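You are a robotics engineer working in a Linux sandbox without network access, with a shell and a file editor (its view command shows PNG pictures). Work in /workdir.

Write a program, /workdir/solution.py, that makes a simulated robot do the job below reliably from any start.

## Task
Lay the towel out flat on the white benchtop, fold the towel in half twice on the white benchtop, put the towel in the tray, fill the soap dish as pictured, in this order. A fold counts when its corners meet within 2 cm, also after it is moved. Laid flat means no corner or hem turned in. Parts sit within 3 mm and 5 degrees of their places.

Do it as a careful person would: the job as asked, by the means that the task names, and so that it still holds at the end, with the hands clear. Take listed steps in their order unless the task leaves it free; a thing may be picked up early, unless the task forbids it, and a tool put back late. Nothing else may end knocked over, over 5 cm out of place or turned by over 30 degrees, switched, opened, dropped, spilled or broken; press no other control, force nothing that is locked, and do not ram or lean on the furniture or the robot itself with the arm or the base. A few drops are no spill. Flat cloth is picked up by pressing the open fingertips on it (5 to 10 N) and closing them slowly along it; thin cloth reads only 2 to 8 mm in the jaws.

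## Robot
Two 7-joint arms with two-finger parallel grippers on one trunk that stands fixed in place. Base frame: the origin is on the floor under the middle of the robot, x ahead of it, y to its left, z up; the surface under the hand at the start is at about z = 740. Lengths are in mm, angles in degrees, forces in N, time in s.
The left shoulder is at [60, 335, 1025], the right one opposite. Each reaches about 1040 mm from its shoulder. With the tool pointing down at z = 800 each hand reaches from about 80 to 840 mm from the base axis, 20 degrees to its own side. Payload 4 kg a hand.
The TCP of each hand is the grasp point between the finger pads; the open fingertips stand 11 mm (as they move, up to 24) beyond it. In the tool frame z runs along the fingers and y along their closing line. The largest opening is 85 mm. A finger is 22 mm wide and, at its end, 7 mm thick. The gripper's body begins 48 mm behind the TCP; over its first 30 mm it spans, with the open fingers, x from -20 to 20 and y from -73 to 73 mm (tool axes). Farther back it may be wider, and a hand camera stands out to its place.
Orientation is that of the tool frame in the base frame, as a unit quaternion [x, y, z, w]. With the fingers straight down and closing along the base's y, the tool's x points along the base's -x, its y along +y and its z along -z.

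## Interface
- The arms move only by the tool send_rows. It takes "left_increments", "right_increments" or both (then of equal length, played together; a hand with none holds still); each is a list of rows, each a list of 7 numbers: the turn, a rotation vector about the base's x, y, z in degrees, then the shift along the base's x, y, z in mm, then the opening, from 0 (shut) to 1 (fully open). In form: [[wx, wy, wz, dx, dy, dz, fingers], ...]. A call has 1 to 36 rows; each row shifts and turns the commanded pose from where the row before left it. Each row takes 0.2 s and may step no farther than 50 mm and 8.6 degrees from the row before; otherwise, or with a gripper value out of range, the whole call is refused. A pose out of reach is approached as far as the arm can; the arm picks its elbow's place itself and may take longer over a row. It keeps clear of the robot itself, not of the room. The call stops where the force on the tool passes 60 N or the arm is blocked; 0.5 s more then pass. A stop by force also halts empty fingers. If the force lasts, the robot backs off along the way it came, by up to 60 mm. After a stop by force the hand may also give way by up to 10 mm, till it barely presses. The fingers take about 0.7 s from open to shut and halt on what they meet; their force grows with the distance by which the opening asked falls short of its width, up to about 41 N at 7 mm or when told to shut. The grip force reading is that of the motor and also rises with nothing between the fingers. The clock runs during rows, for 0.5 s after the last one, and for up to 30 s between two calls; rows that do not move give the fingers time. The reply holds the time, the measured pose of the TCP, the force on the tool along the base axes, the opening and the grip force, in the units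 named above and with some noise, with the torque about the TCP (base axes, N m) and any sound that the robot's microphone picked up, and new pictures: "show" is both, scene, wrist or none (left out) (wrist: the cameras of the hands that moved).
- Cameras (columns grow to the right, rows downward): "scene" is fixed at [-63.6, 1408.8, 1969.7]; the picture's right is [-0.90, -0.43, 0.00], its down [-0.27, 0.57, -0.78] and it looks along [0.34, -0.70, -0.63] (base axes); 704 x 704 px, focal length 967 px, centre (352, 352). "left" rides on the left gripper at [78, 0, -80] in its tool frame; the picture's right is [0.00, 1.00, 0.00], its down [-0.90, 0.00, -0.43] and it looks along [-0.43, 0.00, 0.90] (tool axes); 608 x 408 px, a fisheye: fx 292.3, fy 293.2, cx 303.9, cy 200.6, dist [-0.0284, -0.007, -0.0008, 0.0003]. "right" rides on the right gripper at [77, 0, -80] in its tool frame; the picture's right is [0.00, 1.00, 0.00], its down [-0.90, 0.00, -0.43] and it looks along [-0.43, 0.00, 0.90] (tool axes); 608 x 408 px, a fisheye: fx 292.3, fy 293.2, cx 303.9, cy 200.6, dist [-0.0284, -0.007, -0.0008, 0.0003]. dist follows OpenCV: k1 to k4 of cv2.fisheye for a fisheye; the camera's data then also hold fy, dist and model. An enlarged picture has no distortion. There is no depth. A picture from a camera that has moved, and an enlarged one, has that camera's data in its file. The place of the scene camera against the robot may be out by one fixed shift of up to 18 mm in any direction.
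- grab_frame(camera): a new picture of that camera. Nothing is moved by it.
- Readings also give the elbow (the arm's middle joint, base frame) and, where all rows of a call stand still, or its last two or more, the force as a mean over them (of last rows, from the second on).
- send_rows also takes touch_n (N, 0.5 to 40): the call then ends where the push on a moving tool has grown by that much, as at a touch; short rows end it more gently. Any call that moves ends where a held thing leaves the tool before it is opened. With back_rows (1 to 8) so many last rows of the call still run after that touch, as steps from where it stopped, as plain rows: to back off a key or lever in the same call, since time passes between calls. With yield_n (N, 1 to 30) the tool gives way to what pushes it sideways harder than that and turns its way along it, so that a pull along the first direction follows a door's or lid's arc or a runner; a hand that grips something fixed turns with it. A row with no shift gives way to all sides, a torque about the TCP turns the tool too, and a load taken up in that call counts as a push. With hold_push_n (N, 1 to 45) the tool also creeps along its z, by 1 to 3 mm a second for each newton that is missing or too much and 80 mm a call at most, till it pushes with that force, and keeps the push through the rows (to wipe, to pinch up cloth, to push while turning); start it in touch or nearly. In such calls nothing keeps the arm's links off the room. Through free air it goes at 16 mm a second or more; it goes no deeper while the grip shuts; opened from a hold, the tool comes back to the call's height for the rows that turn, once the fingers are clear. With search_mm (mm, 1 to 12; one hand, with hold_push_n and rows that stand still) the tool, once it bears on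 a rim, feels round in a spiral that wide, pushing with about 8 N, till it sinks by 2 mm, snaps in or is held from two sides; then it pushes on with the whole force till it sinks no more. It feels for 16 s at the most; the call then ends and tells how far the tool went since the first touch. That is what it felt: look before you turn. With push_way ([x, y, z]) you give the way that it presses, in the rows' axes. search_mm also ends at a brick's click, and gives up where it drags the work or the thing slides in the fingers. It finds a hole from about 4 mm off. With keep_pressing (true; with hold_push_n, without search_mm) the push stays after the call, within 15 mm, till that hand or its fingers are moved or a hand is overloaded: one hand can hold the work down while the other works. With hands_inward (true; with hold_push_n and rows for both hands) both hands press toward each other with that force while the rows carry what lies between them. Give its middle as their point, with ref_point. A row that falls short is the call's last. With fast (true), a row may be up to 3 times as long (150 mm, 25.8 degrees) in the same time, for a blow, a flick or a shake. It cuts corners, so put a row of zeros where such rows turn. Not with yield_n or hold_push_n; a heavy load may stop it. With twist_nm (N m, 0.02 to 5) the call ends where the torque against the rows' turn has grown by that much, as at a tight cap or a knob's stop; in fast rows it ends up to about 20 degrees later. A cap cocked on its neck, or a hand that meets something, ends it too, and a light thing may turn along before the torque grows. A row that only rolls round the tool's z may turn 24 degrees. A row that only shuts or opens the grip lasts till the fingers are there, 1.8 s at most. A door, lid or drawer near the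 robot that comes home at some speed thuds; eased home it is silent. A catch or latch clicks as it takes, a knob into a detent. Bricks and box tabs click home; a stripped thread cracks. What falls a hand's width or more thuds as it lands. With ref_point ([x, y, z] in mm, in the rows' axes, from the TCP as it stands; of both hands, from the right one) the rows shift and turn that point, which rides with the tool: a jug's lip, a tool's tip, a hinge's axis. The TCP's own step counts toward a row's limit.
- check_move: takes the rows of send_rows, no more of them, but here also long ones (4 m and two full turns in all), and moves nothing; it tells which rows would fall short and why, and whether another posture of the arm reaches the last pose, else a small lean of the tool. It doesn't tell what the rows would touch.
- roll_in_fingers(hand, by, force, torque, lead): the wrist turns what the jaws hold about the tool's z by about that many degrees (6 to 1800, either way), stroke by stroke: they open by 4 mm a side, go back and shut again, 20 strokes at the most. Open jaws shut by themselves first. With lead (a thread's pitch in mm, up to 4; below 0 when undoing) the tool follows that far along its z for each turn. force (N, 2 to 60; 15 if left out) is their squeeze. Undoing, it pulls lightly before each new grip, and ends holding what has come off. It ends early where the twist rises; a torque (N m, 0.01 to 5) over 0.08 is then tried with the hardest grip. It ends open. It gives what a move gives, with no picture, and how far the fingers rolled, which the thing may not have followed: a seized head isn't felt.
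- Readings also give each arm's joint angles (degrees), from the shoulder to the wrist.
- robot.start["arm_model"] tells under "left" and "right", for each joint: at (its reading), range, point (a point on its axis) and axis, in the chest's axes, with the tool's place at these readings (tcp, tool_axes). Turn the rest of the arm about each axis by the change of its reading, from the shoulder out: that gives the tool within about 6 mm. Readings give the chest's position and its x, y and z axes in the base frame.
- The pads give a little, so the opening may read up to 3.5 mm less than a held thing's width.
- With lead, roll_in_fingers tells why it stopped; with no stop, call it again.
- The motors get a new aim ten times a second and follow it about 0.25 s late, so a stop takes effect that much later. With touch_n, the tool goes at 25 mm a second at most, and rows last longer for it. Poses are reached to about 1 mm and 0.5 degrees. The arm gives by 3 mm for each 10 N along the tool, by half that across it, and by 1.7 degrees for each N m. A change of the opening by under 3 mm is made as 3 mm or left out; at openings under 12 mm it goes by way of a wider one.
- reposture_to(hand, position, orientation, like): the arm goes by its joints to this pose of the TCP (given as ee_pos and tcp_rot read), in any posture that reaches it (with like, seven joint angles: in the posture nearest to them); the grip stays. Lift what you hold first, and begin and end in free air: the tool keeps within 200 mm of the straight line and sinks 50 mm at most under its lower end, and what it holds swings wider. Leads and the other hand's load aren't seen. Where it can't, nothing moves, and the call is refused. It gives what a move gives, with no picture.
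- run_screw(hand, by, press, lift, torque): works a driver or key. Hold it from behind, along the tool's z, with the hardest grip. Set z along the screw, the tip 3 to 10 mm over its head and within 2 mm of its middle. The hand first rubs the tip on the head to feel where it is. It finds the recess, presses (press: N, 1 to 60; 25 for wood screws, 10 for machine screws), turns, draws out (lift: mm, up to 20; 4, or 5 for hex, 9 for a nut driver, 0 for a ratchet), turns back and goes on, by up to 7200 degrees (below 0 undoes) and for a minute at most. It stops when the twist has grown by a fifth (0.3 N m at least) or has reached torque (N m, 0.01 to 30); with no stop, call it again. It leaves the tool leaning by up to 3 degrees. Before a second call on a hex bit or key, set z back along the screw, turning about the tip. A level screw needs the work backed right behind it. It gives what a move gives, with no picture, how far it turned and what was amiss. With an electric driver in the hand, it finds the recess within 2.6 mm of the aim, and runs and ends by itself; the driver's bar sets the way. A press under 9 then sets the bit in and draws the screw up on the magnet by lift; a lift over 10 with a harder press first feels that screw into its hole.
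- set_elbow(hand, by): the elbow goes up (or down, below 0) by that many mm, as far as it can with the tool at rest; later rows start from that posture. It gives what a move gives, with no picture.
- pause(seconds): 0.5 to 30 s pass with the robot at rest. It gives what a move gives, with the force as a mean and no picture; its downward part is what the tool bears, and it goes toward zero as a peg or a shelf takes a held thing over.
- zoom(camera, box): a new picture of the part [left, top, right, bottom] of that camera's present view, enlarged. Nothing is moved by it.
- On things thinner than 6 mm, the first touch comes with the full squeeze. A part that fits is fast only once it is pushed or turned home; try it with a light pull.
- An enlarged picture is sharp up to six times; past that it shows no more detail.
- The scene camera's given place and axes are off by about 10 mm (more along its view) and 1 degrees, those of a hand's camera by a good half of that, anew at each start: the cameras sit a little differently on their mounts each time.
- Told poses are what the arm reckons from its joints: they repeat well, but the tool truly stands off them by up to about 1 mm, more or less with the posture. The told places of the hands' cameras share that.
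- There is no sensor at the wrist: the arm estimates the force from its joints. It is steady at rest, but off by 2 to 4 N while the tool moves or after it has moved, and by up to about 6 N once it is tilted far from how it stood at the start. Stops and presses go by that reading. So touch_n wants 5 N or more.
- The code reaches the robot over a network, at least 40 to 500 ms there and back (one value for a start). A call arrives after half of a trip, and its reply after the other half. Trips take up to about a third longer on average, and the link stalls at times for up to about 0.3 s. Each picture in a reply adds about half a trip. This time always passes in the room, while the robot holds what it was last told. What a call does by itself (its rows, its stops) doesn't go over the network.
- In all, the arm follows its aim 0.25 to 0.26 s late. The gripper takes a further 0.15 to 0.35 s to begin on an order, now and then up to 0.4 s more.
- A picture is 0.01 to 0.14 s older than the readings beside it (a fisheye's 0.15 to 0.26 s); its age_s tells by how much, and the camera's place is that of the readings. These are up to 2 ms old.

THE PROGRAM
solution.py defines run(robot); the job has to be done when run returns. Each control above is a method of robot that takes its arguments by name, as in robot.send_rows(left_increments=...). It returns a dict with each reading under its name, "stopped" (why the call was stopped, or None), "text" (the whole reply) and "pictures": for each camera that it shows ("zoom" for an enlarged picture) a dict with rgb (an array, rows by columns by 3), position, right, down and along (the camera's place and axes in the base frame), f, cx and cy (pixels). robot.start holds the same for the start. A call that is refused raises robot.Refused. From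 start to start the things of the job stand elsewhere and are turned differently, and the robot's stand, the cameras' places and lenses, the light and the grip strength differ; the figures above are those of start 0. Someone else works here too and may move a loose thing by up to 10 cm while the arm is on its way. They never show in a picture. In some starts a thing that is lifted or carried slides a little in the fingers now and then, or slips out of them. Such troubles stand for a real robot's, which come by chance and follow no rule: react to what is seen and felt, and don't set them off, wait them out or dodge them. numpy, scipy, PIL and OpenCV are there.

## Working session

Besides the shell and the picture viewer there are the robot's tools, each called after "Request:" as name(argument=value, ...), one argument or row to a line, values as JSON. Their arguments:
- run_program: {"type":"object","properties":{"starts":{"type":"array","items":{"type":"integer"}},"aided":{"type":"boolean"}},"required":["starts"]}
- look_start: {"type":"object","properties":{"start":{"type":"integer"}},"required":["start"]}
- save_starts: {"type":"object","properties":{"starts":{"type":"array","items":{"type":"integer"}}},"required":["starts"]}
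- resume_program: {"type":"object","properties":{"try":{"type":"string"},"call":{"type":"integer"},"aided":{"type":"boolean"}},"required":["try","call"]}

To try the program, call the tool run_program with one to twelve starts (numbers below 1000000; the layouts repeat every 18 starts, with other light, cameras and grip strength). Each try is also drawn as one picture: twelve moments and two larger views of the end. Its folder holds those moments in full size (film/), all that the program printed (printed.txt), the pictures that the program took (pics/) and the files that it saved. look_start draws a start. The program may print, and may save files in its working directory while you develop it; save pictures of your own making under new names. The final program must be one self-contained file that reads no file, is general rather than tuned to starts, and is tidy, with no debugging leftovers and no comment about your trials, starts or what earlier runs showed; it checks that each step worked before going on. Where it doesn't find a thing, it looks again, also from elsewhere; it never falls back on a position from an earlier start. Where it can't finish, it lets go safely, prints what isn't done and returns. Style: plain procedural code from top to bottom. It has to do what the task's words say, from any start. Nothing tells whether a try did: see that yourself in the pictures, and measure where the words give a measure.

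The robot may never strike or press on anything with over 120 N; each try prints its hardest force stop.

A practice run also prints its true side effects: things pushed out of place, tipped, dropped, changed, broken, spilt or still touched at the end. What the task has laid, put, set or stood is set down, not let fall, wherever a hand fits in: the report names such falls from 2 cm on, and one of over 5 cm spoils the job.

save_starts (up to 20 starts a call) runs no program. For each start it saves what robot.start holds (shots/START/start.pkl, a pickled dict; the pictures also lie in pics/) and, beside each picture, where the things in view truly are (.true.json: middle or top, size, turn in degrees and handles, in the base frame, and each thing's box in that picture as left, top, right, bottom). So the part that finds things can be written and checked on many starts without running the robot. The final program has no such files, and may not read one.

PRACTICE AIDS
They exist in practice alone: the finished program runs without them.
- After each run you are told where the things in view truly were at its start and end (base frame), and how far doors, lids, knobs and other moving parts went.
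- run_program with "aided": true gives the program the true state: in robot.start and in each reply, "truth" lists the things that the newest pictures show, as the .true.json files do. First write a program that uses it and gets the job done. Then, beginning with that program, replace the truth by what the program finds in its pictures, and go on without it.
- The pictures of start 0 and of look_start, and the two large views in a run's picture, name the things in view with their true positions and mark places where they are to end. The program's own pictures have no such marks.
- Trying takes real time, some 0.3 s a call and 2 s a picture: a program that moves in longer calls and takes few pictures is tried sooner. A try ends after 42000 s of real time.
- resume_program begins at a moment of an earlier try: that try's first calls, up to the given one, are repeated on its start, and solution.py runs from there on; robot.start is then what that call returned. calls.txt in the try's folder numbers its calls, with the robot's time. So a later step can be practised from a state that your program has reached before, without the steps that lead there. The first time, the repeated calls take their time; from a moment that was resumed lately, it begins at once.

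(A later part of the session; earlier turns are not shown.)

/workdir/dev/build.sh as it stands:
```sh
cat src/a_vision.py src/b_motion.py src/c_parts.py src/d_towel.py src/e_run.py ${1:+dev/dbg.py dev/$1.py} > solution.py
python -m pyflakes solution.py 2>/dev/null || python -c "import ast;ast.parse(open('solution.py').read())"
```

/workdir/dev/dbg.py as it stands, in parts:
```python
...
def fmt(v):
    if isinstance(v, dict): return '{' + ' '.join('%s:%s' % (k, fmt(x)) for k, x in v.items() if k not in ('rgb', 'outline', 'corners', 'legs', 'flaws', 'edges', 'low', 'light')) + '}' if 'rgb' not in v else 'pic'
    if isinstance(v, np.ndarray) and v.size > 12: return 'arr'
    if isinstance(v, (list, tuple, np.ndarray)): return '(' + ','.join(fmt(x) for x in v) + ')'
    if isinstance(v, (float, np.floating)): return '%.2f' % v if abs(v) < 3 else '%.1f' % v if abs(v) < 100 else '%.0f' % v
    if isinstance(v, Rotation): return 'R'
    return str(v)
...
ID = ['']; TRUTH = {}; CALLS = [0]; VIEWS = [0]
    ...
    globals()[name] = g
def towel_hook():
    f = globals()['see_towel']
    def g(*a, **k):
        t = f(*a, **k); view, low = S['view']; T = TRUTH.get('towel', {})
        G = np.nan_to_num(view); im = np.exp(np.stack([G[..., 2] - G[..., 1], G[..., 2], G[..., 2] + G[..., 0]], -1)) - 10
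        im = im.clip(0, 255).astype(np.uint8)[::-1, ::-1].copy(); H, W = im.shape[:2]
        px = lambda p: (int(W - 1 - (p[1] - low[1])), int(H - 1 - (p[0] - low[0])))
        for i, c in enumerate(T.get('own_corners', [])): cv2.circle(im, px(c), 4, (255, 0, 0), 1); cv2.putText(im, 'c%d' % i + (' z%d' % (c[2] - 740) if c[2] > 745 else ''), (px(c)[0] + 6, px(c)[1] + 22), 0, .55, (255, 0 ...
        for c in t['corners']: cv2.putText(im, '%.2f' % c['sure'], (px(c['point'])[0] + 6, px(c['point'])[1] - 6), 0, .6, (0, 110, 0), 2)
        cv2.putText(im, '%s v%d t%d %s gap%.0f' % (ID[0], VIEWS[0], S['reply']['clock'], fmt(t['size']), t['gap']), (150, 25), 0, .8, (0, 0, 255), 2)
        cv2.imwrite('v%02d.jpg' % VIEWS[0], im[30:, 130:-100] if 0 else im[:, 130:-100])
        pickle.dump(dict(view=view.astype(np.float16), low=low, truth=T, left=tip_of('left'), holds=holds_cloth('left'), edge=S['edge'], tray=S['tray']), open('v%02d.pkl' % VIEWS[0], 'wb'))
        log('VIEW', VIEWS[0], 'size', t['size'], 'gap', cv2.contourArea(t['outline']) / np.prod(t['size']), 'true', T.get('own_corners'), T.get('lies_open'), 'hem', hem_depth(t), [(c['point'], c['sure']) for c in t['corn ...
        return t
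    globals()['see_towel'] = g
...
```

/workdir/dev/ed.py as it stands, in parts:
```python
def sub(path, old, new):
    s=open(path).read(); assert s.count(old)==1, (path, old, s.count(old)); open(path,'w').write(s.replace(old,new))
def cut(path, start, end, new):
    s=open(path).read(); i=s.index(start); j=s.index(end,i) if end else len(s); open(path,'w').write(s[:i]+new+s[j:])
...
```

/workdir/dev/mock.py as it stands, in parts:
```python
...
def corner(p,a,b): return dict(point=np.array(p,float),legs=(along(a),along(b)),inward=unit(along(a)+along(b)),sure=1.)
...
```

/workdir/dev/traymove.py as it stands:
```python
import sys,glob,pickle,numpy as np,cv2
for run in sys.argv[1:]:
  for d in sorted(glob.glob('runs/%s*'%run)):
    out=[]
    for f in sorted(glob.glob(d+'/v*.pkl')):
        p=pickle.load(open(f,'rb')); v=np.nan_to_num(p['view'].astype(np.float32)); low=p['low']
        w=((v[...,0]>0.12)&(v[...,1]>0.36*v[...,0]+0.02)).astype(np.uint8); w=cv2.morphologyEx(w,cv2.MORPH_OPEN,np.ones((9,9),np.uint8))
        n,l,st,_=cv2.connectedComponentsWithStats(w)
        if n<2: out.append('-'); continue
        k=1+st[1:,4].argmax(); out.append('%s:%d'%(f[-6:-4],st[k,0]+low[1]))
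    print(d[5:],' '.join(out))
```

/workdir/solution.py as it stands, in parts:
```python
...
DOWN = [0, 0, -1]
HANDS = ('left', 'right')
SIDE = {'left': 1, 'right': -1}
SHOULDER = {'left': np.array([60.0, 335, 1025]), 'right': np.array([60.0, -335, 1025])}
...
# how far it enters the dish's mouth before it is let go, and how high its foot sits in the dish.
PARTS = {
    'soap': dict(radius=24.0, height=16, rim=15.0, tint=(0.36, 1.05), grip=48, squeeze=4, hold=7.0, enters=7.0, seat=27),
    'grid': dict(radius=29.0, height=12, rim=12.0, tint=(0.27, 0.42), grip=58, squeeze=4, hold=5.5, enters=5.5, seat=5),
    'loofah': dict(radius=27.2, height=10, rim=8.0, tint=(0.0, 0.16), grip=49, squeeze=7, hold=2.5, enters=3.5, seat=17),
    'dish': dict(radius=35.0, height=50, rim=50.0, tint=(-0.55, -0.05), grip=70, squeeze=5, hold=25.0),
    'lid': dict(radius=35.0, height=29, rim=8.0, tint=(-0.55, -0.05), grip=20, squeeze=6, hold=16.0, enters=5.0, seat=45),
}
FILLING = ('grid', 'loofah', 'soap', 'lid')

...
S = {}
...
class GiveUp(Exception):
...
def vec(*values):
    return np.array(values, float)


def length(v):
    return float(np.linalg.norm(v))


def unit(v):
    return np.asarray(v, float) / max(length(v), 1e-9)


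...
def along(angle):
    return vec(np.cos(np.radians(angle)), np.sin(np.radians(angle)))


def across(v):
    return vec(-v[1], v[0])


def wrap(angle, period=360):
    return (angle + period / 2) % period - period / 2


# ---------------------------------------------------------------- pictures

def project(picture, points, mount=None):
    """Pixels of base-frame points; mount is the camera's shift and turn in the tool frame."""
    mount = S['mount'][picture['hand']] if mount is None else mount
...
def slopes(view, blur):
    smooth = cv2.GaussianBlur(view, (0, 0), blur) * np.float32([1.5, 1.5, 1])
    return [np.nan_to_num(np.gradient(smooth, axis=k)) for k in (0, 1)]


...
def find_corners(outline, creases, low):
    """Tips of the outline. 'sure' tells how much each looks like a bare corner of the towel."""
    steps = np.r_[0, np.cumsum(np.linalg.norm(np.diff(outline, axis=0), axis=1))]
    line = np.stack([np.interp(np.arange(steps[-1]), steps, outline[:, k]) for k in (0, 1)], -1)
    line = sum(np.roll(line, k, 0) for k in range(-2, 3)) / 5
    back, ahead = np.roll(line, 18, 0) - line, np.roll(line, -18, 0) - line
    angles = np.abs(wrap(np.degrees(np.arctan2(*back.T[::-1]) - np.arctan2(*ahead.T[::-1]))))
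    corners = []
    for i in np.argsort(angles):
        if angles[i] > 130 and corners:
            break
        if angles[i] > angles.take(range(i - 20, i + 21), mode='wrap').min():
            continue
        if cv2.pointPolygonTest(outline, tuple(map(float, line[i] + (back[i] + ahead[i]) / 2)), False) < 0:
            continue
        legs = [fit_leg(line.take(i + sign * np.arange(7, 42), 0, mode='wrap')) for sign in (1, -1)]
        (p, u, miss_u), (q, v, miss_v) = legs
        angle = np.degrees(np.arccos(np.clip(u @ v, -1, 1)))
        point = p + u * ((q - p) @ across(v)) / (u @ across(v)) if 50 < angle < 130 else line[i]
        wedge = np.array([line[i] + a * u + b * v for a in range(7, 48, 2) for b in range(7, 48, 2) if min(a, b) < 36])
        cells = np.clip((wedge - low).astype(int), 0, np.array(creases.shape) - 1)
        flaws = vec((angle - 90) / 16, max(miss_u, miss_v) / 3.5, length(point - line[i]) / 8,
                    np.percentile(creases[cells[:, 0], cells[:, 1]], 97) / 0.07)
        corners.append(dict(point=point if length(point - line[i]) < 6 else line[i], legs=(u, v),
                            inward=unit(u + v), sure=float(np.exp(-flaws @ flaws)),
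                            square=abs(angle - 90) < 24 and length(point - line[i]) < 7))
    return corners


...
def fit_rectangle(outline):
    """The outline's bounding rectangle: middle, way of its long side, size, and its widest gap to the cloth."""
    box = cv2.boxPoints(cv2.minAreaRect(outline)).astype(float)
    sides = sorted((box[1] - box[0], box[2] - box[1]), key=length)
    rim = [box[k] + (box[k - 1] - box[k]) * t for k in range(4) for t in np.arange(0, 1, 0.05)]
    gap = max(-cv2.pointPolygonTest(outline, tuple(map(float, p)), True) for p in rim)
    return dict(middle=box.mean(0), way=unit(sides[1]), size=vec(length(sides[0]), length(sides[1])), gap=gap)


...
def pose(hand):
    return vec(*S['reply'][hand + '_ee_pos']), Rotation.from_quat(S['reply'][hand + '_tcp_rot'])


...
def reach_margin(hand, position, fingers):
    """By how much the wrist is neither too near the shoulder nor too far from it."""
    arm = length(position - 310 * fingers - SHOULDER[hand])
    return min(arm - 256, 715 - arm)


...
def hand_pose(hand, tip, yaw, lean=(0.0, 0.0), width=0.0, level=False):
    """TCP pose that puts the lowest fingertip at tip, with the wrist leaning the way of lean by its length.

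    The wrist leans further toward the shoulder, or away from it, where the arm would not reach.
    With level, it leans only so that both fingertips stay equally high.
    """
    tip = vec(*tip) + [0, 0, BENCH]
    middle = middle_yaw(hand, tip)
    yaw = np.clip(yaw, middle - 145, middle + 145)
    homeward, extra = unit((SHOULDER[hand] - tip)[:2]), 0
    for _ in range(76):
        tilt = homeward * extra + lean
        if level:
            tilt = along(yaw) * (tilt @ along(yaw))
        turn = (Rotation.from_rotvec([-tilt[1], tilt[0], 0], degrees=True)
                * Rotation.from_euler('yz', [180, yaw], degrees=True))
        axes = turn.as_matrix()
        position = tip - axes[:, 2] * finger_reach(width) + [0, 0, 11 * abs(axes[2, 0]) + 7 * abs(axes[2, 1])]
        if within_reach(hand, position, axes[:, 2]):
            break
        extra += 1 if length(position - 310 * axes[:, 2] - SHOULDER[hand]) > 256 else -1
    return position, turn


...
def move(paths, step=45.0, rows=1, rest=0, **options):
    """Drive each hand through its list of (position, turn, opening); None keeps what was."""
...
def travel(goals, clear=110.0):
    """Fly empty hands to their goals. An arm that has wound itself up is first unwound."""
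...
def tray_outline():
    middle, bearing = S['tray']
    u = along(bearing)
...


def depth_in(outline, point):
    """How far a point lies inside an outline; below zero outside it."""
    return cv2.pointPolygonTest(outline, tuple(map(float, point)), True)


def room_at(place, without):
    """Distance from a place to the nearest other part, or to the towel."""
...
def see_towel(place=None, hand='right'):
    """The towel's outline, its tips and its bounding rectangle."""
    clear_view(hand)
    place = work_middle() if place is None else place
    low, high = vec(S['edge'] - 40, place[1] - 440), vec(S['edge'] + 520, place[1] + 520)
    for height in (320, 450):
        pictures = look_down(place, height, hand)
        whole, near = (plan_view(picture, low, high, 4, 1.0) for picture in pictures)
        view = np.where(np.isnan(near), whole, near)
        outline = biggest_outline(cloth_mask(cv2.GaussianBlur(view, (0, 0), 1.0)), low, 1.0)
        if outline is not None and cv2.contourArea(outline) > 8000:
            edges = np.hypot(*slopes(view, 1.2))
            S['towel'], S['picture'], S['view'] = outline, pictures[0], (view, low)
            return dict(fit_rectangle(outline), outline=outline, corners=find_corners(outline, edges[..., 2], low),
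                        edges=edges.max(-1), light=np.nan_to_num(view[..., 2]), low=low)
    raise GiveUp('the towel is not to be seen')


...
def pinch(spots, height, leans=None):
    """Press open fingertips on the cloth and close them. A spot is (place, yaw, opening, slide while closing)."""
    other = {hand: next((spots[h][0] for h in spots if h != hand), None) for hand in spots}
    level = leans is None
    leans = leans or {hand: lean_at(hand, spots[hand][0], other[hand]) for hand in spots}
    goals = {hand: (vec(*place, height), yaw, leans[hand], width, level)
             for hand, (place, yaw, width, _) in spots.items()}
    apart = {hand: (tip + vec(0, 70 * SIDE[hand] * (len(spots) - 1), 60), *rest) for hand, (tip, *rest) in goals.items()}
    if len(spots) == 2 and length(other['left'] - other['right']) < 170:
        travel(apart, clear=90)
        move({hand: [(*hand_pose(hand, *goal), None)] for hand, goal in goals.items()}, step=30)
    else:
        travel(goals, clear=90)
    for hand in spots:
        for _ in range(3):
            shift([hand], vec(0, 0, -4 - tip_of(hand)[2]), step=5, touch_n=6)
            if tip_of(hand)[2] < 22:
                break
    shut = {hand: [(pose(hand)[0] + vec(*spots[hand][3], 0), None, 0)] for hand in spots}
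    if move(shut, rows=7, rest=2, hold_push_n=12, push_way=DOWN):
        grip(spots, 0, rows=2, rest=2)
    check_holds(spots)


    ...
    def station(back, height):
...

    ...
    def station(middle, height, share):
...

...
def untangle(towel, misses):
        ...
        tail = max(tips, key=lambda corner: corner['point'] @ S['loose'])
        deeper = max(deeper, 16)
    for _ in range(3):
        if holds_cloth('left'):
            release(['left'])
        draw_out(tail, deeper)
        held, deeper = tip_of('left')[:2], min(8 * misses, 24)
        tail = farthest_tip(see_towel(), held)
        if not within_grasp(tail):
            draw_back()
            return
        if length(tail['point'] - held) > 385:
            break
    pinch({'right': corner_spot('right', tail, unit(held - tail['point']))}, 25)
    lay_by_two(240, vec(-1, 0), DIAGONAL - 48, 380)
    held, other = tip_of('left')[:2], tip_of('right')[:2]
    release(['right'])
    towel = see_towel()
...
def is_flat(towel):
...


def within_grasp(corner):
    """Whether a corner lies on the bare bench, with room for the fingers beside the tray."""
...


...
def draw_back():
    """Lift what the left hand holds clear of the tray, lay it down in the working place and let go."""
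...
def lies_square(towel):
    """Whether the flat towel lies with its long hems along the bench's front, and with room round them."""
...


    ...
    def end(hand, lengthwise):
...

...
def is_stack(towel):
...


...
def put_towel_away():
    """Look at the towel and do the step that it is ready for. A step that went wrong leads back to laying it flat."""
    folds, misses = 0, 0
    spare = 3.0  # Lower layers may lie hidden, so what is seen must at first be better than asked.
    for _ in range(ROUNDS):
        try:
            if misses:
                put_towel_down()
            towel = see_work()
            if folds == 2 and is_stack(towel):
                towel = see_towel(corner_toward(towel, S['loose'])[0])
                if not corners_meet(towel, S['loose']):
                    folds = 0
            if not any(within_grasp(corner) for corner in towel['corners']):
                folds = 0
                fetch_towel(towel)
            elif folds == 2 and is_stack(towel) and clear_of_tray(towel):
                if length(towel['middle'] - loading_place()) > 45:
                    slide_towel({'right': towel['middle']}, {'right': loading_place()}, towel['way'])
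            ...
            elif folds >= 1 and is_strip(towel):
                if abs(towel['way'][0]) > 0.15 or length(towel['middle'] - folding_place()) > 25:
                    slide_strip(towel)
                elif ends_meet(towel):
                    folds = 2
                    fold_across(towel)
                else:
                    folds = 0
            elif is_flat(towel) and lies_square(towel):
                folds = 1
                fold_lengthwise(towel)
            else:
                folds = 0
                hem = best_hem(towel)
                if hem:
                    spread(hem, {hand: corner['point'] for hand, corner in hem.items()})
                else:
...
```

```bash
cd /workdir; python dev/stage.py 050 2>&1 | cut -c1-250 | head -70
```

```text
050_start19 hems near 395 far 381 F1 (x,-y) T1-B1 (  1, 13) T0-B0 ( -1, -1)
     F2 from T1-B1( -0, 14) T0-B0( -2, -0) -> B0,T1,B1 - T0 (  1,  0) ( -6,  3) ( -3, -2) spread 8
         before tray (  1,  0) ( -5,  3) ( -2, -3) spread 7  in tray (  6, -4) (  4,  0) (  7, -2) spread 8 est 3.6
050_start20 hems near 395 far 383 F1 (x,-y) T1-B1 ( -1, 11) T0-B0 ( -2,  1)
     F2 from T1-B1( -1, 11) T0-B0( -2, -0) -> B0,T1,B1 - T0 (  1,  0) ( -6,  4) ( -6, -5) spread 9
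         before tray (  1,  0) ( -6,  4) ( -6, -6) spread 10  in tray (  5,-10) ( -3, -0) ( -5, -4) spread 13 est 15.0
050_start23 hems near 397 far 385 F1 (x,-y) T1-B1 ( -2, 19) T0-B0 (  0, -6)
050_start23 hems near 388 far 394 F1 (x,-y) T1-B1 (-288, 11) T0-B0 (-283,  6)
050_start23 hems near 397 far 384 F1 (x,-y) T1-B1 (-287, -5) T0-B0 (-291,  8)
050_start23 hems near 397 far 384 F1 (x,-y) T1-B1 (-287, -5) T0-B0 (-291,  8)
050_start23 hems near 397 far 384 F1 (x,-y) T1-B1 (-287, -5) T0-B0 (-291,  8)
050_start23 hems near 397 far 384 F1 (x,-y) T1-B1 (-287, -5) T0-B0 (-291,  8)
050_start23 hems near 397 far 384 F1 (x,-y) T1-B1 (-287, -5) T0-B0 (-291,  8)
050_start23 hems near 397 far 384 F1 (x,-y) T1-B1 (-287, -5) T0-B0 (-291,  8)
050_start23 hems near 397 far 384 F1 (x,-y) T1-B1 (-287, -5) T0-B0 (-291,  8)
050_start23 hems near 397 far 384 F1 (x,-y) T1-B1 (-287, -5) T0-B0 (-291,  8)
050_start23 hems near 397 far 384 F1 (x,-y) T1-B1 (-287, -5) T0-B0 (-291,  8)
050_start23 hems near 397 far 384 F1 (x,-y) T1-B1 (-287, -5) T0-B0 (-291,  8)
050_start23 hems near 397 far 384 F1 (x,-y) T1-B1 (-287, -5) T0-B0 (-291,  8)
050_start23 hems near 397 far 384 F1 (x,-y) T1-B1 (-287, -5) T0-B0 (-291,  8)
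050_start23 hems near 397 far 384 F1 (x,-y) T1-B1 (-287, -5) T0-B0 (-291,  8)
050_start23 hems near 397 far 384 F1 (x,-y) T1-B1 (-287, -5) T0-B0 (-291,  8)
050_start23 hems near 397 far 384 F1 (x,-y) T1-B1 (-287, -5) T0-B0 (-291,  8)
050_start23 hems near 397 far 384 F1 (x,-y) T1-B1 (-287, -5) T0-B0 (-291,  8)
050_start23 hems near 397 far 384 F1 (x,-y) T1-B1 (-287, -5) T0-B0 (-291,  8)
050_start23 hems near 397 far 384 F1 (x,-y) T1-B1 (-287, -5) T0-B0 (-291,  8)
050_start23 hems near 397 far 384 F1 (x,-y) T1-B1 (-287, -5) T0-B0 (-291,  8)
050_start23 hems near 397 far 384 F1 (x,-y) T1-B1 (-287, -5) T0-B0 (-291,  8)
050_start23 hems near 397 far 384 F1 (x,-y) T1-B1 (-287, -5) T0-B0 (-291,  8)
050_start23 hems near 397 far 384 F1 (x,-y) T1-B1 (-287, -5) T0-B0 (-291,  8)
050_start23 hems near 397 far 384 F1 (x,-y) T1-B1 (-287, -5) T0-B0 (-291,  8)
050_start23 hems near 397 far 384 F1 (x,-y) T1-B1 (-287, -5) T0-B0 (-291,  8)
050_start23 hems near 397 far 384 F1 (x,-y) T1-B1 (-287, -5) T0-B0 (-291,  8)
050_start23 hems near 397 far 384 F1 (x,-y) T1-B1 (-287, -5) T0-B0 (-291,  8)
050_start23 hems near 397 far 384 F1 (x,-y) T1-B1 (-287, -5) T0-B0 (-291,  8)
050_start23 hems near 397 far 384 F1 (x,-y) T1-B1 (-287, -5) T0-B0 (-291,  8)
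050_start23 hems near 397 far 384 F1 (x,-y) T1-B1 (-287, -5) T0-B0 (-291,  8)
050_start23 hems near 397 far 384 F1 (x,-y) T1-B1 (-287, -5) T0-B0 (-291,  8)
050_start23 hems near 397 far 384 F1 (x,-y) T1-B1 (-287, -5) T0-B0 (-291,  8)
050_start23 hems near 397 far 384 F1 (x,-y) T1-B1 (-287, -5) T0-B0 (-291,  8)
050_start23 hems near 397 far 384 F1 (x,-y) T1-B1 (-287, -5) T0-B0 (-291,  8)
050_start23 hems near 397 far 384 F1 (x,-y) T1-B1 (-287, -5) T0-B0 (-291,  8)
050_start23 hems near 397 far 384 F1 (x,-y) T1-B1 (-287, -5) T0-B0 (-291,  8)
050_start23 hems near 397 far 384 F1 (x,-y) T1-B1 (-287, -5) T0-B0 (-291,  8)
050_start23 hems near 397 far 384 F1 (x,-y) T1-B1 (-287, -5) T0-B0 (-291,  8)
050_start23 hems near 397 far 384 F1 (x,-y) T1-B1 (-287, -5) T0-B0 (-291,  8)
050_start23 hems near 397 far 384 F1 (x,-y) T1-B1 (-287, -5) T0-B0 (-291,  8)
050_start24 hems near 396 far 388 F1 (x,-y) T1-B1 ( -1, 17) T0-B0 ( -7, -1)
     F2 from T1-B1( -0, 17) T0-B0( -7, -1) -> B0,T1,B1 - T0 (  7,  0) ( -1,  5) ( -0,  2) spread 9
         before tray (  6,  0) ( -2,  5) ( -1,  1) spread 9  in tray ( 15,-10) (  6, -8) (  6, -9) spread 18 est 22.0
050_start24 hems near 398 far 378 F1 (x,-y) T1-B1 (  3, 16) T0-B0 ( -0,  4)
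     F2 from T1-B1(  3, 15) T0-B0( -1,  4) -> B0,T1,B1 - T0 ( -1, -5) ( -1,  8) ( -7,  5) spread 13
         before tray ( -2, -5) ( -2,  8) ( -7,  4) spread 13  in tray (  1, -2) (  1, 11) ( -6,  9) spread 13 est 12.8
050_start27 hems near 397 far 374 F1 (x,-y) T1-B1 (  4,  4) T0-B0 (  5, -4)
     F2 from T1-B1(  3,  5) T0-B0(  5, -4) -> B0,T1,B1 - T0 ( -5,  3) ( -5,  9) ( -6, -6) spread 15
050_start27 hems near 395 far 375 F1 (x,-y) T1-B1 (  1, 13) T0-B0 ( -1,  6)
     F2 from T1-B1( -0, 14) T0-B0( -0,  6) -> B0,T1,B1 - T0 ( -1, -6) ( -1,  3) ( -7,-13) spread 17
050_start27 hems near 385 far 396 F1 (x,-y) T1-B1 (  3, 13) T0-B0 (  4, -4)
     F2 from T1-B1(  4, 13) T0-B0(  4, -3) -> B0,T1,B1 - T0 ( -3,  3) ( -8, 18) ( -9,  7) spread 20
050_start28 hems near 396 far 382 F1 (x,-y) T1-B1 ( -9, 10) T0-B0 (  3, -5)
050_start28 hems near 396 far 390 F1 (x,-y) T1-B1 ( -4, 17) T0-B0 (  6, -8)
050_start28 hems near 396 far 383 F1 (x,-y) T1-B1 (-11, 12) T0-B0 (  4, -5)
050_start28 hems near 398 far 388 F1 (x,-y) T1-B1 ( -5, 11) T0-B0 ( -0, -5)
     F2 from T1-B1( -5, 11) T0-B0( -0, -6) -> B0,T1,B1 - T0 ( -1,  5) ( -7,  6) ( -9, -2) spread 11
         before tray ( -2,  5) ( -8,  6) ( -9, -5) spread 11  in tray (  3, -7) ( -8, -1) ( -8,-10) spread 13 est 12.7
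050_start29 hems near 397 far 389 F1 (x,-y) T1-B1 ( -1, 15) T0-B0 (  0, -4)
     F2 from T1-B1( -1, 15) T0-B0(  0, -4) -> B0,T1,B1 - T0 ( -1,  2) ( -7,  1) ( -6, -3) spread 7
         before tray ( -0,  2) ( -6,  1) ( -4, -3) spread 6  in tray (  8, -2) ( -5, -4) (  1, -9) spread 13 est 13.0
050_start30 hems near 398 far 381 F1 (x,-y) T1-B1 (  2,  5) T0-B0 (  1, -3)
     F2 from T1-B1(  2,  6) T0-B0( -0, -3) -> B0,T1,B1 - T0 ( -3,  3) ( -7, 13) (-10, -2) spread 15
```

```bash
cd /workdir; python dev/traymove.py 050 2>&1 | cut -c1-600; grep -n "TRAYPIC" runs/050_start27/log.txt | awk '{print $2,$3,$5}' | tr '\n' ' '
```

```text
050_start19 00:99 01:99 02:99 03:99 04:99 05:99 06:100 07:101 08:99 09:101 10:99 11:99 12:100 13:84
050_start20 00:133 01:155 02:143 03:128 04:128 05:127 06:128 07:132 08:129 09:134 10:138 11:132 12:143 13:115
050_start23 00:135 01:135 02:135 03:135 04:135 05:135 06:135 07:135 08:135 09:136 10:135 11:136 12:136 13:135 14:135 15:136 16:135 17:135 18:135 19:135 20:135 21:136 22:135 23:136 24:135 25:135 26:135 27:136 28:135 29:136 30:135 31:135 32:135 33:136 34:135 35:135 36:135 37:135 38:136 39:135 40:135 41:135 42:135 43:135 44:135 45:136 46:135 47:135 48:135 49:135 50:135 51:135 52:135 53:136 54:136 55:135 56:135 57:135 58:135 59:135
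050_start24 00:183 01:175 02:175 03:175 04:176 05:176 06:176 07:175 08:176 09:177 10:175 11:176 12:176 13:176 14:177 15:180 16:309 17:176 18:176 19:176 20:176 21:177 22:176 23:178 24:176 25:175 26:175 27:176 28:175 29:176 30:162
050_start27 00:300 01:301 02:300 03:301 04:301 05:299 06:301 07:301 08:-605 09:300 10:-603 11:299 12:300 13:300 14:295 15:288 16:289 17:289 18:289 19:289 20:291 21:290 22:290 23:289 24:289 25:289 26:289 27:289 28:289 29:289 30:-604 31:289 32:289 33:290 34:291 35:289 36:289 37:289 38:289 39:289 40:289 41:289 42:289 43:291 44:290 45:289 46:289 47:-603 48:289 49:-684 50:290 51:289 52:288 53:289 54:289
050_start28 00:212 01:212 02:212 03:211 04:211 05:211 06:213 07:211 08:212 09:212 10:212 11:211 12:211 13:211 14:213 15:210 16:211 17:211 18:211 19:212 20:211 21:210 22:214 23:211 24:212 25:212 26:212 27:211 28:211 29:211 30:211 31:212 32:211 33:211 34:213 35:213 36:211 37:211 38:210 39:212 40:211 41:205
050_start29 00:224 01:239 02:222 03:223 04:222 05:221 06:222 07:224 08:222 09:225 10:224 11:223 12:222 13:219
050_start30 00:95 01:95 02:95 03:94 04:95 05:95 06:96 07:95 08:96 09:95 10:95 11:95 12:95 13:95 14:97 15:81 16:95 17:96 18:95 19:96 20:95 21:96 22:96 23:96 24:96 25:97 26:96 27:96 28:95 29:96 30:96 31:97 32:81
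050_start31 00:97 01:96 02:97 03:97 04:96 05:96 06:96 07:97 08:97 09:98 10:96 11:97 12:96 13:95 14:97 15:82
050_start33 00:311 01:345 02:331 03:311 04:311 05:311 06:310 07:-606 08:313 09:-605 10:316 11:310 12:309 13:288
050_start34 00:218 01:246 02:224 03:216 04:216 05:220 06:219 07:219 08:216 09:215 10:218 11:217 12:212 13:204 14:222 15:215 16:280 17:215 18:233 19:215 20:246 21:274 22:256 23:217 24:218 25:216 26:218 27:217 28:218 29:215 30:216 31:214 32:219 33:218 34:219 35:204
050_start35 00:99 01:99 02:99 03:99 04:100 05:99 06:99 07:99 08:100 09:99 10:99 11:100 12:99 13:100 14:99 15:100 16:99 17:92
144.1 #70 ((-2.28,0.78),0.31) 269.3 #113 ((-2.71,0.55),0.48) 297.7 #126 ((-4.2,-0.74),0.77) 319.0 #134 ((-3.1,0.54),0.84) 356.0 #152 ((-3.6,0.40),0.49) 374.1 #160 ((-3.8,-0.73),0.60) 444.8 #185 ((-9.8,-7.7),2.57) 472.9 #197 ((8.6,-19.3),5.1) 638.0 #253 ((8.4,-14.7),4.7) 741.4 #288 ((8.6,-16.5),4.4) 839.3 #323 ((9.5,-16.1),4.9) 869.7 #336 ((7.5,-17.5),4.5) 891.7 #344 ((8.7,-16.3),4.8) 928.9 #362 ((8.1,-17.1),4.4) #416 TRAYPIC  #448 TRAYPIC  #480 TRAYPIC  #493 TRAYPIC  #506 TRAYPIC  #514 TRAYPIC  #532 TRAYPIC  #583 TRAYPIC  
```

```bash
cd /workdir; grep -n "VIEW 12 " -A75 runs/050_start27/log.txt | cut -c1-330
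```

```text
91: 376.4 #162 VIEW 12 size (155,208) gap 0.93 true ((553,54.0,757),(558,63.0,748),(553,59.0,743),(552,70.0,770)) 0.26 hem 21.0 (((546,262),0.88),((395,247),0.70))
92- 376.4 #162 SPREAD (6.4,21.0) 21.0
93- 376.4 #162 corners_meet ({middle:(477,156) way:(0.04,-1.00) size:(155,208) gap:10.9},(0.71,-0.71)) -> False 
94- 376.4 #162 is_flat ({middle:(477,156) way:(0.04,-1.00) size:(155,208) gap:10.9}) -> False L(331,581,340) w85.2 F(0,0,1) R(509,54.2,323) w85.2 F(0,-2,0)
95- 376.4 #162 > untangle ({middle:(477,156) way:(0.04,-1.00) size:(155,208) gap:10.9},0)
96- 376.4 #162 > draw_out ({point:(557,54.8) inward:(-0.71,0.70) sure:0.01 square:True},16)
97- 391.4 #166 pinch ({left:((535,86.6),180,52.0,(-0.16,23.0))},65) -> None L(539,108,10.8) w16.0 F(2,-1,11) R(330,-579,340) w85.2 F(2,-1,1)
98- 394.7 #167 carry  -> False L(542,33.7,497) w13.6 F(1,0,0) R(330,-579,340) w85.2 F(1,-1,1)
99- 396.8 #168 carry  -> False L(547,-152,507) w13.2 F(0,0,2) R(330,-579,340) w85.2 F(1,-1,1)
100- 403.0 #169 carry  -> False L(547,418,42.9) w13.2 F(1,-1,6) R(330,-579,340) w85.2 F(1,-1,1)
101- 407.4 #171 VIEW 13 size (163,237) gap 0.62 true ((560,403,778),(565,403,780),(561,405,772),(560,412,821)) 0.15 hem 53.8 (((442,551),0.19),((617,337),0.43),((463,339),0.13))
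102- 407.4 #171 > release ((left))
103- 411.5 #173 > draw_out ({point:(442,551) inward:(0.73,-0.69) sure:0.19 square:True},0)
104- 424.8 #177 !! pinch Mishap('the left hand does not hold the towel') L(460,513,-0.61) w0.0 F(0,0,11) R(330,-580,341) w85.2 F(0,-2,0) (-2.00,44.8,34.1,109,-39.3,38.5,56.9) (-17.7,7.5,29.6,90.7,-3.7,82.5,47.8)
105- 424.8 #177 > put_towel_down ()
106- 426.4 #178 > unwind (right)
107- 433.6 #181 > unwind (left)
108- 444.8 #185 VIEW 14 size (163,243) gap 0.74 true ((547,509,759),(557,477,765),(562,457,767),(543,509,749)) 0.22 hem 62.1 (((549,535),0.24),((615,322),0.41))
109- 444.8 #185 TRAYPIC ((-9.8,-7.7),2.57)
110- 444.8 #185 is_flat ({middle:(518,424) way:(0.28,-0.96) size:(163,243) gap:42.4}) -> False L(330,580,340) w85.2 F(0,0,1) R(496,34.1,323) w85.2 F(0,-1,0)
111- 444.8 #185 > untangle ({middle:(518,424) way:(0.28,-0.96) size:(163,243) gap:42.4},1)
112- 444.8 #185 > draw_out ({point:(415,490) inward:(1.00,-0.10) sure:0.07 square:False},8)
113- 458.0 #189 !! pinch Mishap('the left hand does not hold the towel') L(460,470,-0.61) w0.0 F(-5,1,12) R(330,-581,340) w85.2 F(1,-1,0) (-19.4,40.0,-0.30,111,1.40,29.3,-26.0) (-58.6,8.5,-18.2,89.5,2.70,82.2,40.1)
114- 458.0 #189 > put_towel_down ()
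115- 459.6 #190 > unwind (right)
116- 464.1 #193 > unwind (left)
117- 472.9 #197 VIEW 15 size (166,228) gap 0.74 true ((554,501,758),(569,468,765),(579,448,767),(554,498,749)) 0.21 hem 62.8 (((478,315),0.28))
118- 472.9 #197 TRAYPIC ((8.6,-19.3),5.1)
119- 472.9 #197 is_flat ({middle:(540,409) way:(0.27,-0.96) size:(166,228) gap:47.6}) -> False L(330,580,340) w85.2 F(-1,-1,0) R(497,32.1,324) w85.2 F(0,-1,0)
120- 472.9 #197 > untangle ({middle:(540,409) way:(0.27,-0.96) size:(166,228) gap:47.6},2)
121- 472.9 #197 > draw_out ({point:(478,315) inward:(0.74,0.67) sure:0.28 square:True},16)
122- 487.7 #203 pinch ({left:((498,348),184,52.0,(-1.53,22.9))},65) -> None L(497,368,38.6) w7.2 F(0,-4,12) R(330,-581,340) w85.2 F(0,-1,0)
123- 491.3 #204 carry  -> False L(545,36.0,499) w6.0 F(1,0,0) R(330,-580,340) w85.2 F(0,-1,-1)
124- 493.3 #205 carry  -> False L(547,-153,508) w6.0 F(0,0,1) R(330,-581,340) w85.2 F(0,-2,-1)
125- 499.5 #206 carry  -> False L(545,418,40.5) w5.6 F(0,0,2) R(330,-581,340) w85.2 F(0,-2,0)
126- 503.7 #208 VIEW 16 size (155,359) gap 0.69 true ((615,161,743),(595,359,771),(626,343,769),(577,122,748)) 0.28 hem 52.7 (((577,122),0.49),((632,479),0.40))
127- 503.7 #208 > release ((left))
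128- 507.7 #210 > draw_out ({point:(577,122) inward:(-0.23,0.97) sure:0.49 square:True},16)
129- 520.9 #214 pinch ({left:((576,161),147,52.0,(12.7,19.2))},65) -> None L(592,178,7.2) w7.2 F(0,-4,12) R(331,-580,340) w85.2 F(0,-1,0)
130- 524.1 #215 carry  -> False L(543,34.0,496) w5.2 F(0,0,1) R(331,-580,340) w85.2 F(0,-2,0)
131- 527.2 #216 carry  -> False L(545,-153,507) w5.2 F(0,0,1) R(331,-580,340) w85.2 F(0,-1,0)
132- 534.1 #217 carry  -> False L(547,418,42.5) w5.2 F(-1,0,0) R(331,-580,340) w85.2 F(0,-1,0)
133- 539.1 #219 VIEW 17 size (148,442) gap 0.67 true ((471,309,743),(507,49.0,744),(590,96.0,752),(560,394,778)) 0.35 hem 48.8 ()
134- 539.1 #219 > release ((left))
135- 542.8 #221 > draw_out ({point:(569,41.0) inward:(-0.54,0.84) sure:0.02 square:True},16)
136- 557.2 #225 pinch ({left:((558,78.1),163,52.0,(6.8,22.0))},65) -> None L(567,97.8,7.2) w11.2 F(-1,0,14) R(331,-580,341) w85.2 F(0,-1,0)
137- 560.4 #226 carry  -> False L(544,34.8,495) w9.2 F(0,0,0) R(331,-580,341) w85.2 F(0,-1,0)
138- 562.4 #227 carry  -> False L(546,-153,507) w8.8 F(1,0,2) R(331,-580,341) w85.2 F(0,-1,0)
139- 568.6 #228 carry  -> False L(546,417,41.6) w8.4 F(0,-2,2) R(331,-580,341) w85.2 F(0,0,0)
140- 573.6 #230 VIEW 18 size (145,435) gap 0.70 true ((521,109,751),(502,414,784),(572,415,779),(509,162,744)) 0.35 hem 53.7 (((599,125),0.76),((463,126),0.36))
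141- 581.7 #233 pinch ({right:((582,147),187,36.0,(-1.89,14.9))},25) -> None L(546,417,42.0) w8.4 F(0,-2,0) R(583,161,5.9) w6.0 F(1,-5,12)
142- 585.9 #234 carry  -> False L(546,155,379) w8.4 F(0,-2,1) R(543,-87.9,370) w4.4 F(1,-1,0)
143- 591.9 #236 carry  -> False L(743,178,276) w8.4 F(1,-1,1) R(744,-113,273) w4.8 F(0,0,0)
144- 596.0 #237 carry  -> False L(458,177,13.2) w8.0 F(2,1,17) R(454,-111,7.2) w4.4 F(0,-1,2)
145- 596.0 #237 lay_by_two (240,(-1.00,0.00),452,380) -> 288 L(458,177,13.2) w8.0 F(2,1,17) R(454,-111,7.2) w4.4 F(0,-1,2)
146- 596.0 #237 > release ((right))
147- 603.0 #241 VIEW 19 size (281,326) gap 0.69 true ((386,-138,743),(416,176,762),(483,169,750),(660,-70.0,753)) 0.60 hem 85.0 (((410,154),0.21),((663,-72.7),0.84),((386,-139),0.72))
148- 603.0 #241 > spread ({right:{point:(663,-72.7) inward:(-0.92,0.39) sure:0.84 square:True}},{left:(458,177) right:(663,-72.7)})
149- 610.8 #244 pinch ({right:((641,-56.0),203,36.0,(-5.8,13.8))},25) -> None L(458,176,15.6) w8.0 F(1,0,7) R(639,-43.6,4.0) w4.0 F(1,-4,11)
150- 615.7 #245 carry  -> False L(545,168,439) w7.6 F(0,-2,0) R(543,-101,432) w3.6 F(0,-1,0)
151- 622.5 #247 carry  -> False L(274,196,316) w7.6 F(0,0,1) R(276,-131,315) w3.6 F(0,0,0)
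152- 627.2 #248 carry  -> False L(677,193,17.0) w7.2 F(-3,0,12) R(676,-130,11.7) w3.6 F(-1,0,0)
153- 627.2 #248 lay_by_two (286,(1.00,0.00),355,440) -> 324 L(677,193,17.0) w7.2 F(-3,0,12) R(676,-130,11.7) w3.6 F(-1,0,0)
154- 627.2 #248 > release ((left,right),1)
155- 638.0 #253 VIEW 20 size (293,392) gap 0.68 true ((427,-12.0,743),(630,247,759),(712,217,789),(693,-143,743)) 0.67 hem 80.9 (((692,-142),0.91),((427,-11.9),0.82))
156- 638.0 #253 TRAYPIC ((8.4,-14.7),4.7)
157- 638.0 #253 is_flat ({middle:(620,89.2) way:(0.34,0.94) size:(293,392) gap:109}) -> False L(330,580,340) w85.2 F(-2,0,0) R(496,32.3,323) w85.2 F(0,-2,0)
158- 638.0 #253 > untangle ({middle:(620,89.2) way:(0.34,0.94) size:(293,392) gap:109},0)
159- 638.0 #253 > draw_out ({point:(692,-142) inward:(-0.44,0.90) sure:0.91 square:True},0)
160- 654.3 #257 pinch ({left:((687,-115),160,36.0,(5.1,14.1))},65) -> None L(693,-103,5.9) w8.0 F(-1,-2,13) R(329,-580,340) w85.2 F(0,-2,-1)
161- 658.3 #258 carry  -> False L(545,34.4,492) w4.0 F(0,0,2) R(330,-580,340) w85.2 F(0,-1,0)
162- 660.5 #259 carry  -> False L(546,-153,506) w4.0 F(0,0,0) R(330,-580,340) w85.2 F(0,-1,-1)
163- 667.4 #260 carry  -> False L(546,417,42.4) w3.6 F(0,0,1) R(330,-580,340) w85.2 F(0,-1,0)
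164- 672.4 #262 VIEW 21 size (197,499) gap 0.71 true ((497,315,743),(575,-11.0,748),(486,90.0,758),(534,398,778)) 0.55 hem 80.4 (((576,-10.7),0.91))
165- 679.7 #265 pinch ({right:((571,16.6),221,36.0,(-9.8,11.3))},25) -> None L(546,418,43.4) w3.6 F(1,-2,1) R(566,27.8,2.43) w4.4 F(2,-4,11)
166- 683.5 #266 carry  -> False L(546,220,380) w3.6 F(0,-1,1) R(541,-155,370) w4.0 F(0,-1,0)
```

```bash
cd /workdir; rm -rf dev/src_050; cp -r src dev/src_050; cat dev/ed.py; cat > /tmp/e1.py <<'EOF'
exec(open('dev/ed.py').read())
sub(B, """    homeward, extra = unit((SHOULDER[hand] - tip)[:2]), 0
    for _ in range(76):
        tilt = homeward * extra + lean
        if level:
            tilt = along(yaw) * (tilt @ along(yaw))
""", """    homeward, extra = unit((SHOULDER[hand] - tip)[:2]), 0
    if level:
        side = along(yaw) * np.copysign(1, homeward @ along(yaw))
        homeward, lean = side * max(homeward @ side, 0.5), side * (side @ lean)
    for _ in range(76):
        tilt = homeward * extra + lean
""")
sub(D, """        if not within_grasp(tail):
            draw_back()""", """        if not within_grasp(tail) or length(tail['point'] - held) < 200:
            draw_back()""")
sub(D, """            S['towel'], S['picture'], S['view'] = outline, pictures[0], (view, low)
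""", """            S['towel'], S['picture'] = outline, pictures[0]
""")
sub(A, '''    """The outline's bounding rectangle: middle, way of its long side, size, and its widest gap to the cloth."""''',
       '''    """The outline's bounding rectangle: middle, way of its long side and size."""''')
sub(A, """    rim = [box[k] + (box[k - 1] - box[k]) * t for k in range(4) for t in np.arange(0, 1, 0.05)]
    gap = max(-cv2.pointPolygonTest(outline, tuple(map(float, p)), True) for p in rim)
    return dict(middle=box.mean(0), way=unit(sides[1]), size=vec(length(sides[0]), length(sides[1])), gap=gap)
""", """    return dict(middle=box.mean(0), way=unit(sides[1]), size=vec(length(sides[0]), length(sides[1])))
""")
sub(D, """            if folds == 2 and is_stack(towel):
                towel = see_towel(corner""", """            if misses > 2:
                folds = 0
            if folds == 2 and is_stack(towel):
                towel = see_towel(corner""")
sub(D, "            elif is_flat(towel) and lies_square(towel):", "            elif is_flat(towel) and lies_square(towel) and misses % 4 < 3:")
s = open('dev/dbg.py').read()
s = s.replace("gap%.0f' % (ID[0], VIEWS[0], S['reply']['clock'], fmt(t['size']), t['gap'])", "' % (ID[0], VIEWS[0], S['reply']['clock'], fmt(t['size']))")
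s = s.replace("view, low = S['view'];", "view, low = LASTVIEW[0], t['low'];")
s = s.replace("def towel_hook():", "LASTVIEW = [0]; _sl = slopes\ndef slopes(view, blur):\n    if blur == 1.2: LASTVIEW[0] = view\n    return _sl(view, blur)\ndef towel_hook():")
open('dev/dbg.py', 'w').write(s)
EOF
python /tmp/e1.py; sh dev/build.sh; awk 'length>120{print FILENAME":"FNR": "length": "$0}' src/*.py; python -m pyflakes solution.py 2>&1 | head
```

```text
def sub(path, old, new):
    s=open(path).read(); assert s.count(old)==1, (path, old, s.count(old)); open(path,'w').write(s.replace(old,new))
def cut(path, start, end, new):
    s=open(path).read(); i=s.index(start); j=s.index(end,i) if end else len(s); open(path,'w').write(s[:i]+new+s[j:])
A,B,C,D,E=('/workdir/src/'+n for n in ('a_vision.py','b_motion.py','c_parts.py','d_towel.py','e_run.py'))
src/a_vision.py:31: 121:     'soap': dict(radius=24.0, height=16, rim=15.0, tint=(0.36, 1.05), grip=48, squeeze=4, hold=7.0, enters=7.0, seat=27),
src/a_vision.py:33: 121:     'loofah': dict(radius=27.2, height=10, rim=8.0, tint=(0.0, 0.16), grip=49, squeeze=7, hold=2.5, enters=3.5, seat=17),
src/a_vision.py:35: 122:     'lid': dict(radius=35.0, height=29, rim=8.0, tint=(-0.55, -0.05), grip=20, squeeze=6, hold=16.0, enters=5.0, seat=45),
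src/d_towel.py:44: 121:     apart = {hand: (tip + vec(0, 70 * SIDE[hand] * (len(spots) - 1), 60), *rest) for hand, (tip, *rest) in goals.items()}
src/d_towel.py:208: 121:         tail = min(towel['corners'], key=lambda corner: length(corner['point'] - other + (0, 30)) - 130 * corner['sure'])
src/d_towel.py:233: 125:     """The two bare corners that most surely end a long hem, by hand, or None. Not the hem held last, if it can be helped."""
src/d_towel.py:261: 123:         return min(depth_in(towel['outline'], point), abs(depth_in(tray_outline(), point)) - 25, point[0] - S['edge'] - 20)
src/d_towel.py:300: 122:     The hind fingers scoop the hem from the bench. With leans it is a double one, which the left hand takes at the crease.
src/d_towel.py:314: 121:     for arc, step in ((((0.04, 40), (0.25, 0.8 * top), (0.5, top)), 25), (((0.75, 0.7 * top), (0.95, 38), (1, 18)), 20)):
src/d_towel.py:366: 123:     return max((vec(S['edge'] + 92 + dx, S['left end'] - 220 - dy) for dy in range(0, 100, 10) for dx in range(0, 79, 13)),
src/d_towel.py:383: 122:     move({hand: [(pose(hand)[0] + vec(*(goals[hand] - places[hand]), 0), spin * pose(hand)[1], None)] for hand in places},
src/d_towel.py:398: 121:     return ([start] + [p for p in points if cv2.pointPolygonTest(towel['outline'], tuple(map(float, p)), False) > 0])[-1]
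src/d_towel.py:402: 121:     """Turn the strip's left end over onto its right end. The right hand is at the loose hems, the left at the crease."""
src/d_towel.py:415: 121:     move({hand: [(pose(hand)[0] + vec(*(-60 * way - 20 * SIDE[hand] * across(way)), 30), None, None)] for hand in HANDS})
src/d_towel.py:426: 123:     """The corner of the folded towel that lies this way from its middle, and the ways of its long and short side there."""
src/d_towel.py:483: 125:     path = [(place + sunk, turn, width) for width in np.linspace(68, 0, 15)[1:] for place, turn in [station(max(width, 14))]]
src/d_towel.py:531: 121:     """Whether the towel is a well filled rectangle with sides between these, with no hem further inside than stagger."""
python3.13: No module named pyflakes
```

```bash
cd /workdir; cat > /tmp/e2.py <<'EOF'
exec(open('dev/ed.py').read())
sub(D, "lies_square(towel) and misses % 4 < 3:", "lies_square(towel) and misses < 3:")
sub(D, "            if misses > 2:\n                folds = 0\n", "            if misses >= 3:\n                folds = 0\n")
cut(A, "PARTS = {\n", "FILLING =", """PARTS = {
    'soap': dict(radius=24.0, height=16, rim=15, tint=(0.36, 1.05), grip=48, squeeze=4, hold=7, enters=7, seat=27),
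    'grid': dict(radius=29.0, height=12, rim=12, tint=(0.27, 0.42), grip=58, squeeze=4, hold=5.5, enters=5.5, seat=5),
    'loofah': dict(radius=27.2, height=10, rim=8, tint=(0, 0.16), grip=49, squeeze=7, hold=2.5, enters=3.5, seat=17),
    'dish': dict(radius=35.0, height=50, rim=50, tint=(-0.55, -0.05), grip=70, squeeze=5, hold=25),
    'lid': dict(radius=35.0, height=29, rim=8, tint=(-0.55, -0.05), grip=20, squeeze=6, hold=16, enters=5, seat=45),
}
""")
sub(D, """    apart = {hand: (tip + vec(0, 70 * SIDE[hand] * (len(spots) - 1), 60), *rest) for hand, (tip, *rest) in goals.items()}
    if len(spots) == 2 and length(other['left'] - other['right']) < 170:
        travel(apart, clear=90)
""", """    if len(spots) == 2 and length(other['left'] - other['right']) < 170:
        travel({hand: (tip + vec(0, 70 * SIDE[hand], 60), *rest) for hand, (tip, *rest) in goals.items()}, clear=90)
""")
sub(D, """key=lambda corner: length(corner['point'] - other + (0, 30)) - 130 * corner['sure'])""", """key=lambda c: length(c['point'] - other + (0, 30)) - 130 * c['sure'])""")
sub(D, '''"""The two bare corners that most surely end a long hem, by hand, or None. Not the hem held last, if it can be helped."""''',
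       '''"""The two bare corners that most surely end a long hem, by hand, or None. The hem held last is second best."""''')
sub(D, """        return min(depth_in(towel['outline'], point), abs(depth_in(tray_outline(), point)) - 25, point[0] - S['edge'] - 20)
""", """        from_walls = abs(depth_in(tray_outline(), point))
        return min(depth_in(towel['outline'], point), from_walls - 25, point[0] - S['edge'] - 20)
""")
sub(D, "    The hind fingers scoop the hem from the bench. With leans it is a double one, which the left hand takes at the crease.\n",
       "    The hind fingers scoop the hem from the bench.\n    With leans it is a double hem, which the left hand takes at the crease.\n")
sub(D, """    for arc, step in ((((0.04, 40), (0.25, 0.8 * top), (0.5, top)), 25), (((0.75, 0.7 * top), (0.95, 38), (1, 18)), 20)):
""", """    rise, fall = ((0.04, 40), (0.25, 0.8 * top), (0.5, top)), ((0.75, 0.7 * top), (0.95, 38), (1, 18))
    for arc, step in ((rise, 25), (fall, 20)):
""")
sub(D, """    return max((vec(S['edge'] + 92 + dx, S['left end'] - 220 - dy) for dy in range(0, 100, 10) for dx in range(0, 79, 13)),
               key=merit)
""", """    nearest = vec(S['edge'] + 92, S['left end'] - 220)
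    return max((nearest + (dx, -dy) for dy in range(0, 100, 10) for dx in range(0, 79, 13)), key=merit)
""")
sub(D, """    move({hand: [(pose(hand)[0] + vec(*(goals[hand] - places[hand]), 0), spin * pose(hand)[1], None)] for hand in places},
         step=12, hold_push_n=5, push_way=DOWN)
""", """    move({hand: [(pose(hand)[0] + vec(*(goals[hand] - place), 0), spin * pose(hand)[1], None)]
          for hand, place in places.items()}, step=12, hold_push_n=5, push_way=DOWN)
""")
sub(D, """[p for p in points if cv2.pointPolygonTest(towel['outline'], tuple(map(float, p)), False) > 0])[-1]""", """[point for point in points if depth_in(towel['outline'], point) > 0])[-1]""")
sub(D, '''"""Turn the strip's left end over onto its right end. The right hand is at the loose hems, the left at the crease."""''',
       '''"""Turn the strip's left end over onto its right end: the right hand at the loose hems, the left at the crease."""''')
sub(D, """    move({hand: [(pose(hand)[0] + vec(*(-60 * way - 20 * SIDE[hand] * across(way)), 30), None, None)] for hand in HANDS})
""", """    away = {hand: vec(*(-60 * way - 20 * SIDE[hand] * across(way)), 30) for hand in HANDS}
    move({hand: [(pose(hand)[0] + away[hand], None, None)] for hand in HANDS})
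""")
sub(D, '''"""The corner of the folded towel that lies this way from its middle, and the ways of its long and short side there."""''',
       '''"""The folded towel's corner that lies this way from its middle, and the ways of its long and short side there."""''')
sub(D, """    path = [(place + sunk, turn, width) for width in np.linspace(68, 0, 15)[1:] for place, turn in [station(max(width, 14))]]
""", """    path = []
    for width in np.linspace(68, 0, 15)[1:]:
        position, turn = station(max(width, 14))
        path.append((position + sunk, turn, width))
""")
sub(D, '''"""Whether the towel is a well filled rectangle with sides between these, with no hem further inside than stagger."""''',
       '''"""Whether the towel is a well filled rectangle with sides between these, and no hem further in than stagger."""''')
sub(A, """        if cv2.pointPolygonTest(outline, tuple(map(float, line[i] + (back[i] + ahead[i]) / 2)), False) < 0:""",
       """        if depth_in(outline, line[i] + (back[i] + ahead[i]) / 2) < 0:""")
sub(C, '''def depth_in(outline, point):
    """How far a point lies inside an outline; below zero outside it."""
    return cv2.pointPolygonTest(outline, tuple(map(float, point)), True)


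''', '')
sub(A, '''    return (angle + period / 2) % period - period / 2
''', '''    return (angle + period / 2) % period - period / 2


def depth_in(outline, point):
    """How far a point lies inside an outline; below zero outside it."""
    return cv2.pointPolygonTest(outline, tuple(map(float, point)), True)
''')
EOF
python /tmp/e2.py; sh dev/build.sh; awk 'length>120{print FILENAME":"FNR": "length": "$0}' src/*.py; python - <<'EOF'
import ast,re
src=open('/workdir/solution.py').read(); t=ast.parse(src)
names=[n.name for n in t.body if isinstance(n,(ast.FunctionDef,ast.ClassDef))]+[x.id for n in t.body if isinstance(n,ast.Assign) for tt in n.targets for x in ast.walk(tt) if isinstance(x,ast.Name)]
for n in names:
    if len(re.findall(r'\b'+n+r'\b',src))<2: print('unused',n)
print(sorted(set(re.findall(r"S\['([a-z ]+)'\]",src))))
import importlib.util
sp=importlib.util.spec_from_file_location('s','/workdir/solution.py'); m=importlib.util.module_from_spec(sp); sp.loader.exec_module(m)
import numpy as np
for tip in [(257,-314,20),(235,-335,20),(235,-345,20),(300,-330,20),(720,-350,18)]:
    p,t=m.hand_pose('right',tip,272,m.vec(0,0),31,True); f=t.apply([0,0,1]); print(tip,p.round(),f.round(2),m.reach_margin('right',p,f))
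for tip in [(720,0,18),(720,-100,18),(257,51,20)]:
    p,t=m.hand_pose('left',tip,92,m.vec(0,0),31,True); f=t.apply([0,0,1]); print(tip,p.round(),f.round(2),m.reach_margin('left',p,f))
EOF
```

```text
['asked', 'dish', 'dish home', 'drawn', 'edge', 'fitted', 'foot', 'held', 'left end', 'let go', 'lid', 'loose', 'mount', 'parts', 'picture', 'reply', 'right end', 'robot', 'towel', 'towel at', 'tray', 'white']
(257, -314, 20) [ 257. -304.  786.] [ 0.02 -0.43 -0.9 ] 0.16683425458165857
(235, -335, 20) [ 235. -348.  786.] [-0.02  0.54 -0.84] 1.5169185502642222
(235, -345, 20) [ 235. -357.  786.] [-0.02  0.51 -0.86] 0.23651834062525268
(300, -330, 20) [ 300. -334.  785.] [-0.01  0.17 -0.98] 0.2656098038974051
(720, -350, 18) [ 720. -350.  782.] [ 0. -0. -1.] 51.46719749989438
(720, 0, 18) [720.   5. 783.] [ 0.01 -0.19 -0.98] 0.6901770496141353
(720, -100, 18) [720. -89. 784.] [ 0.02 -0.46 -0.89] 1.144771790069285
(257, 51, 20) [257.  51. 784.] [-0.  0. -1.] 96.40124383875286
```

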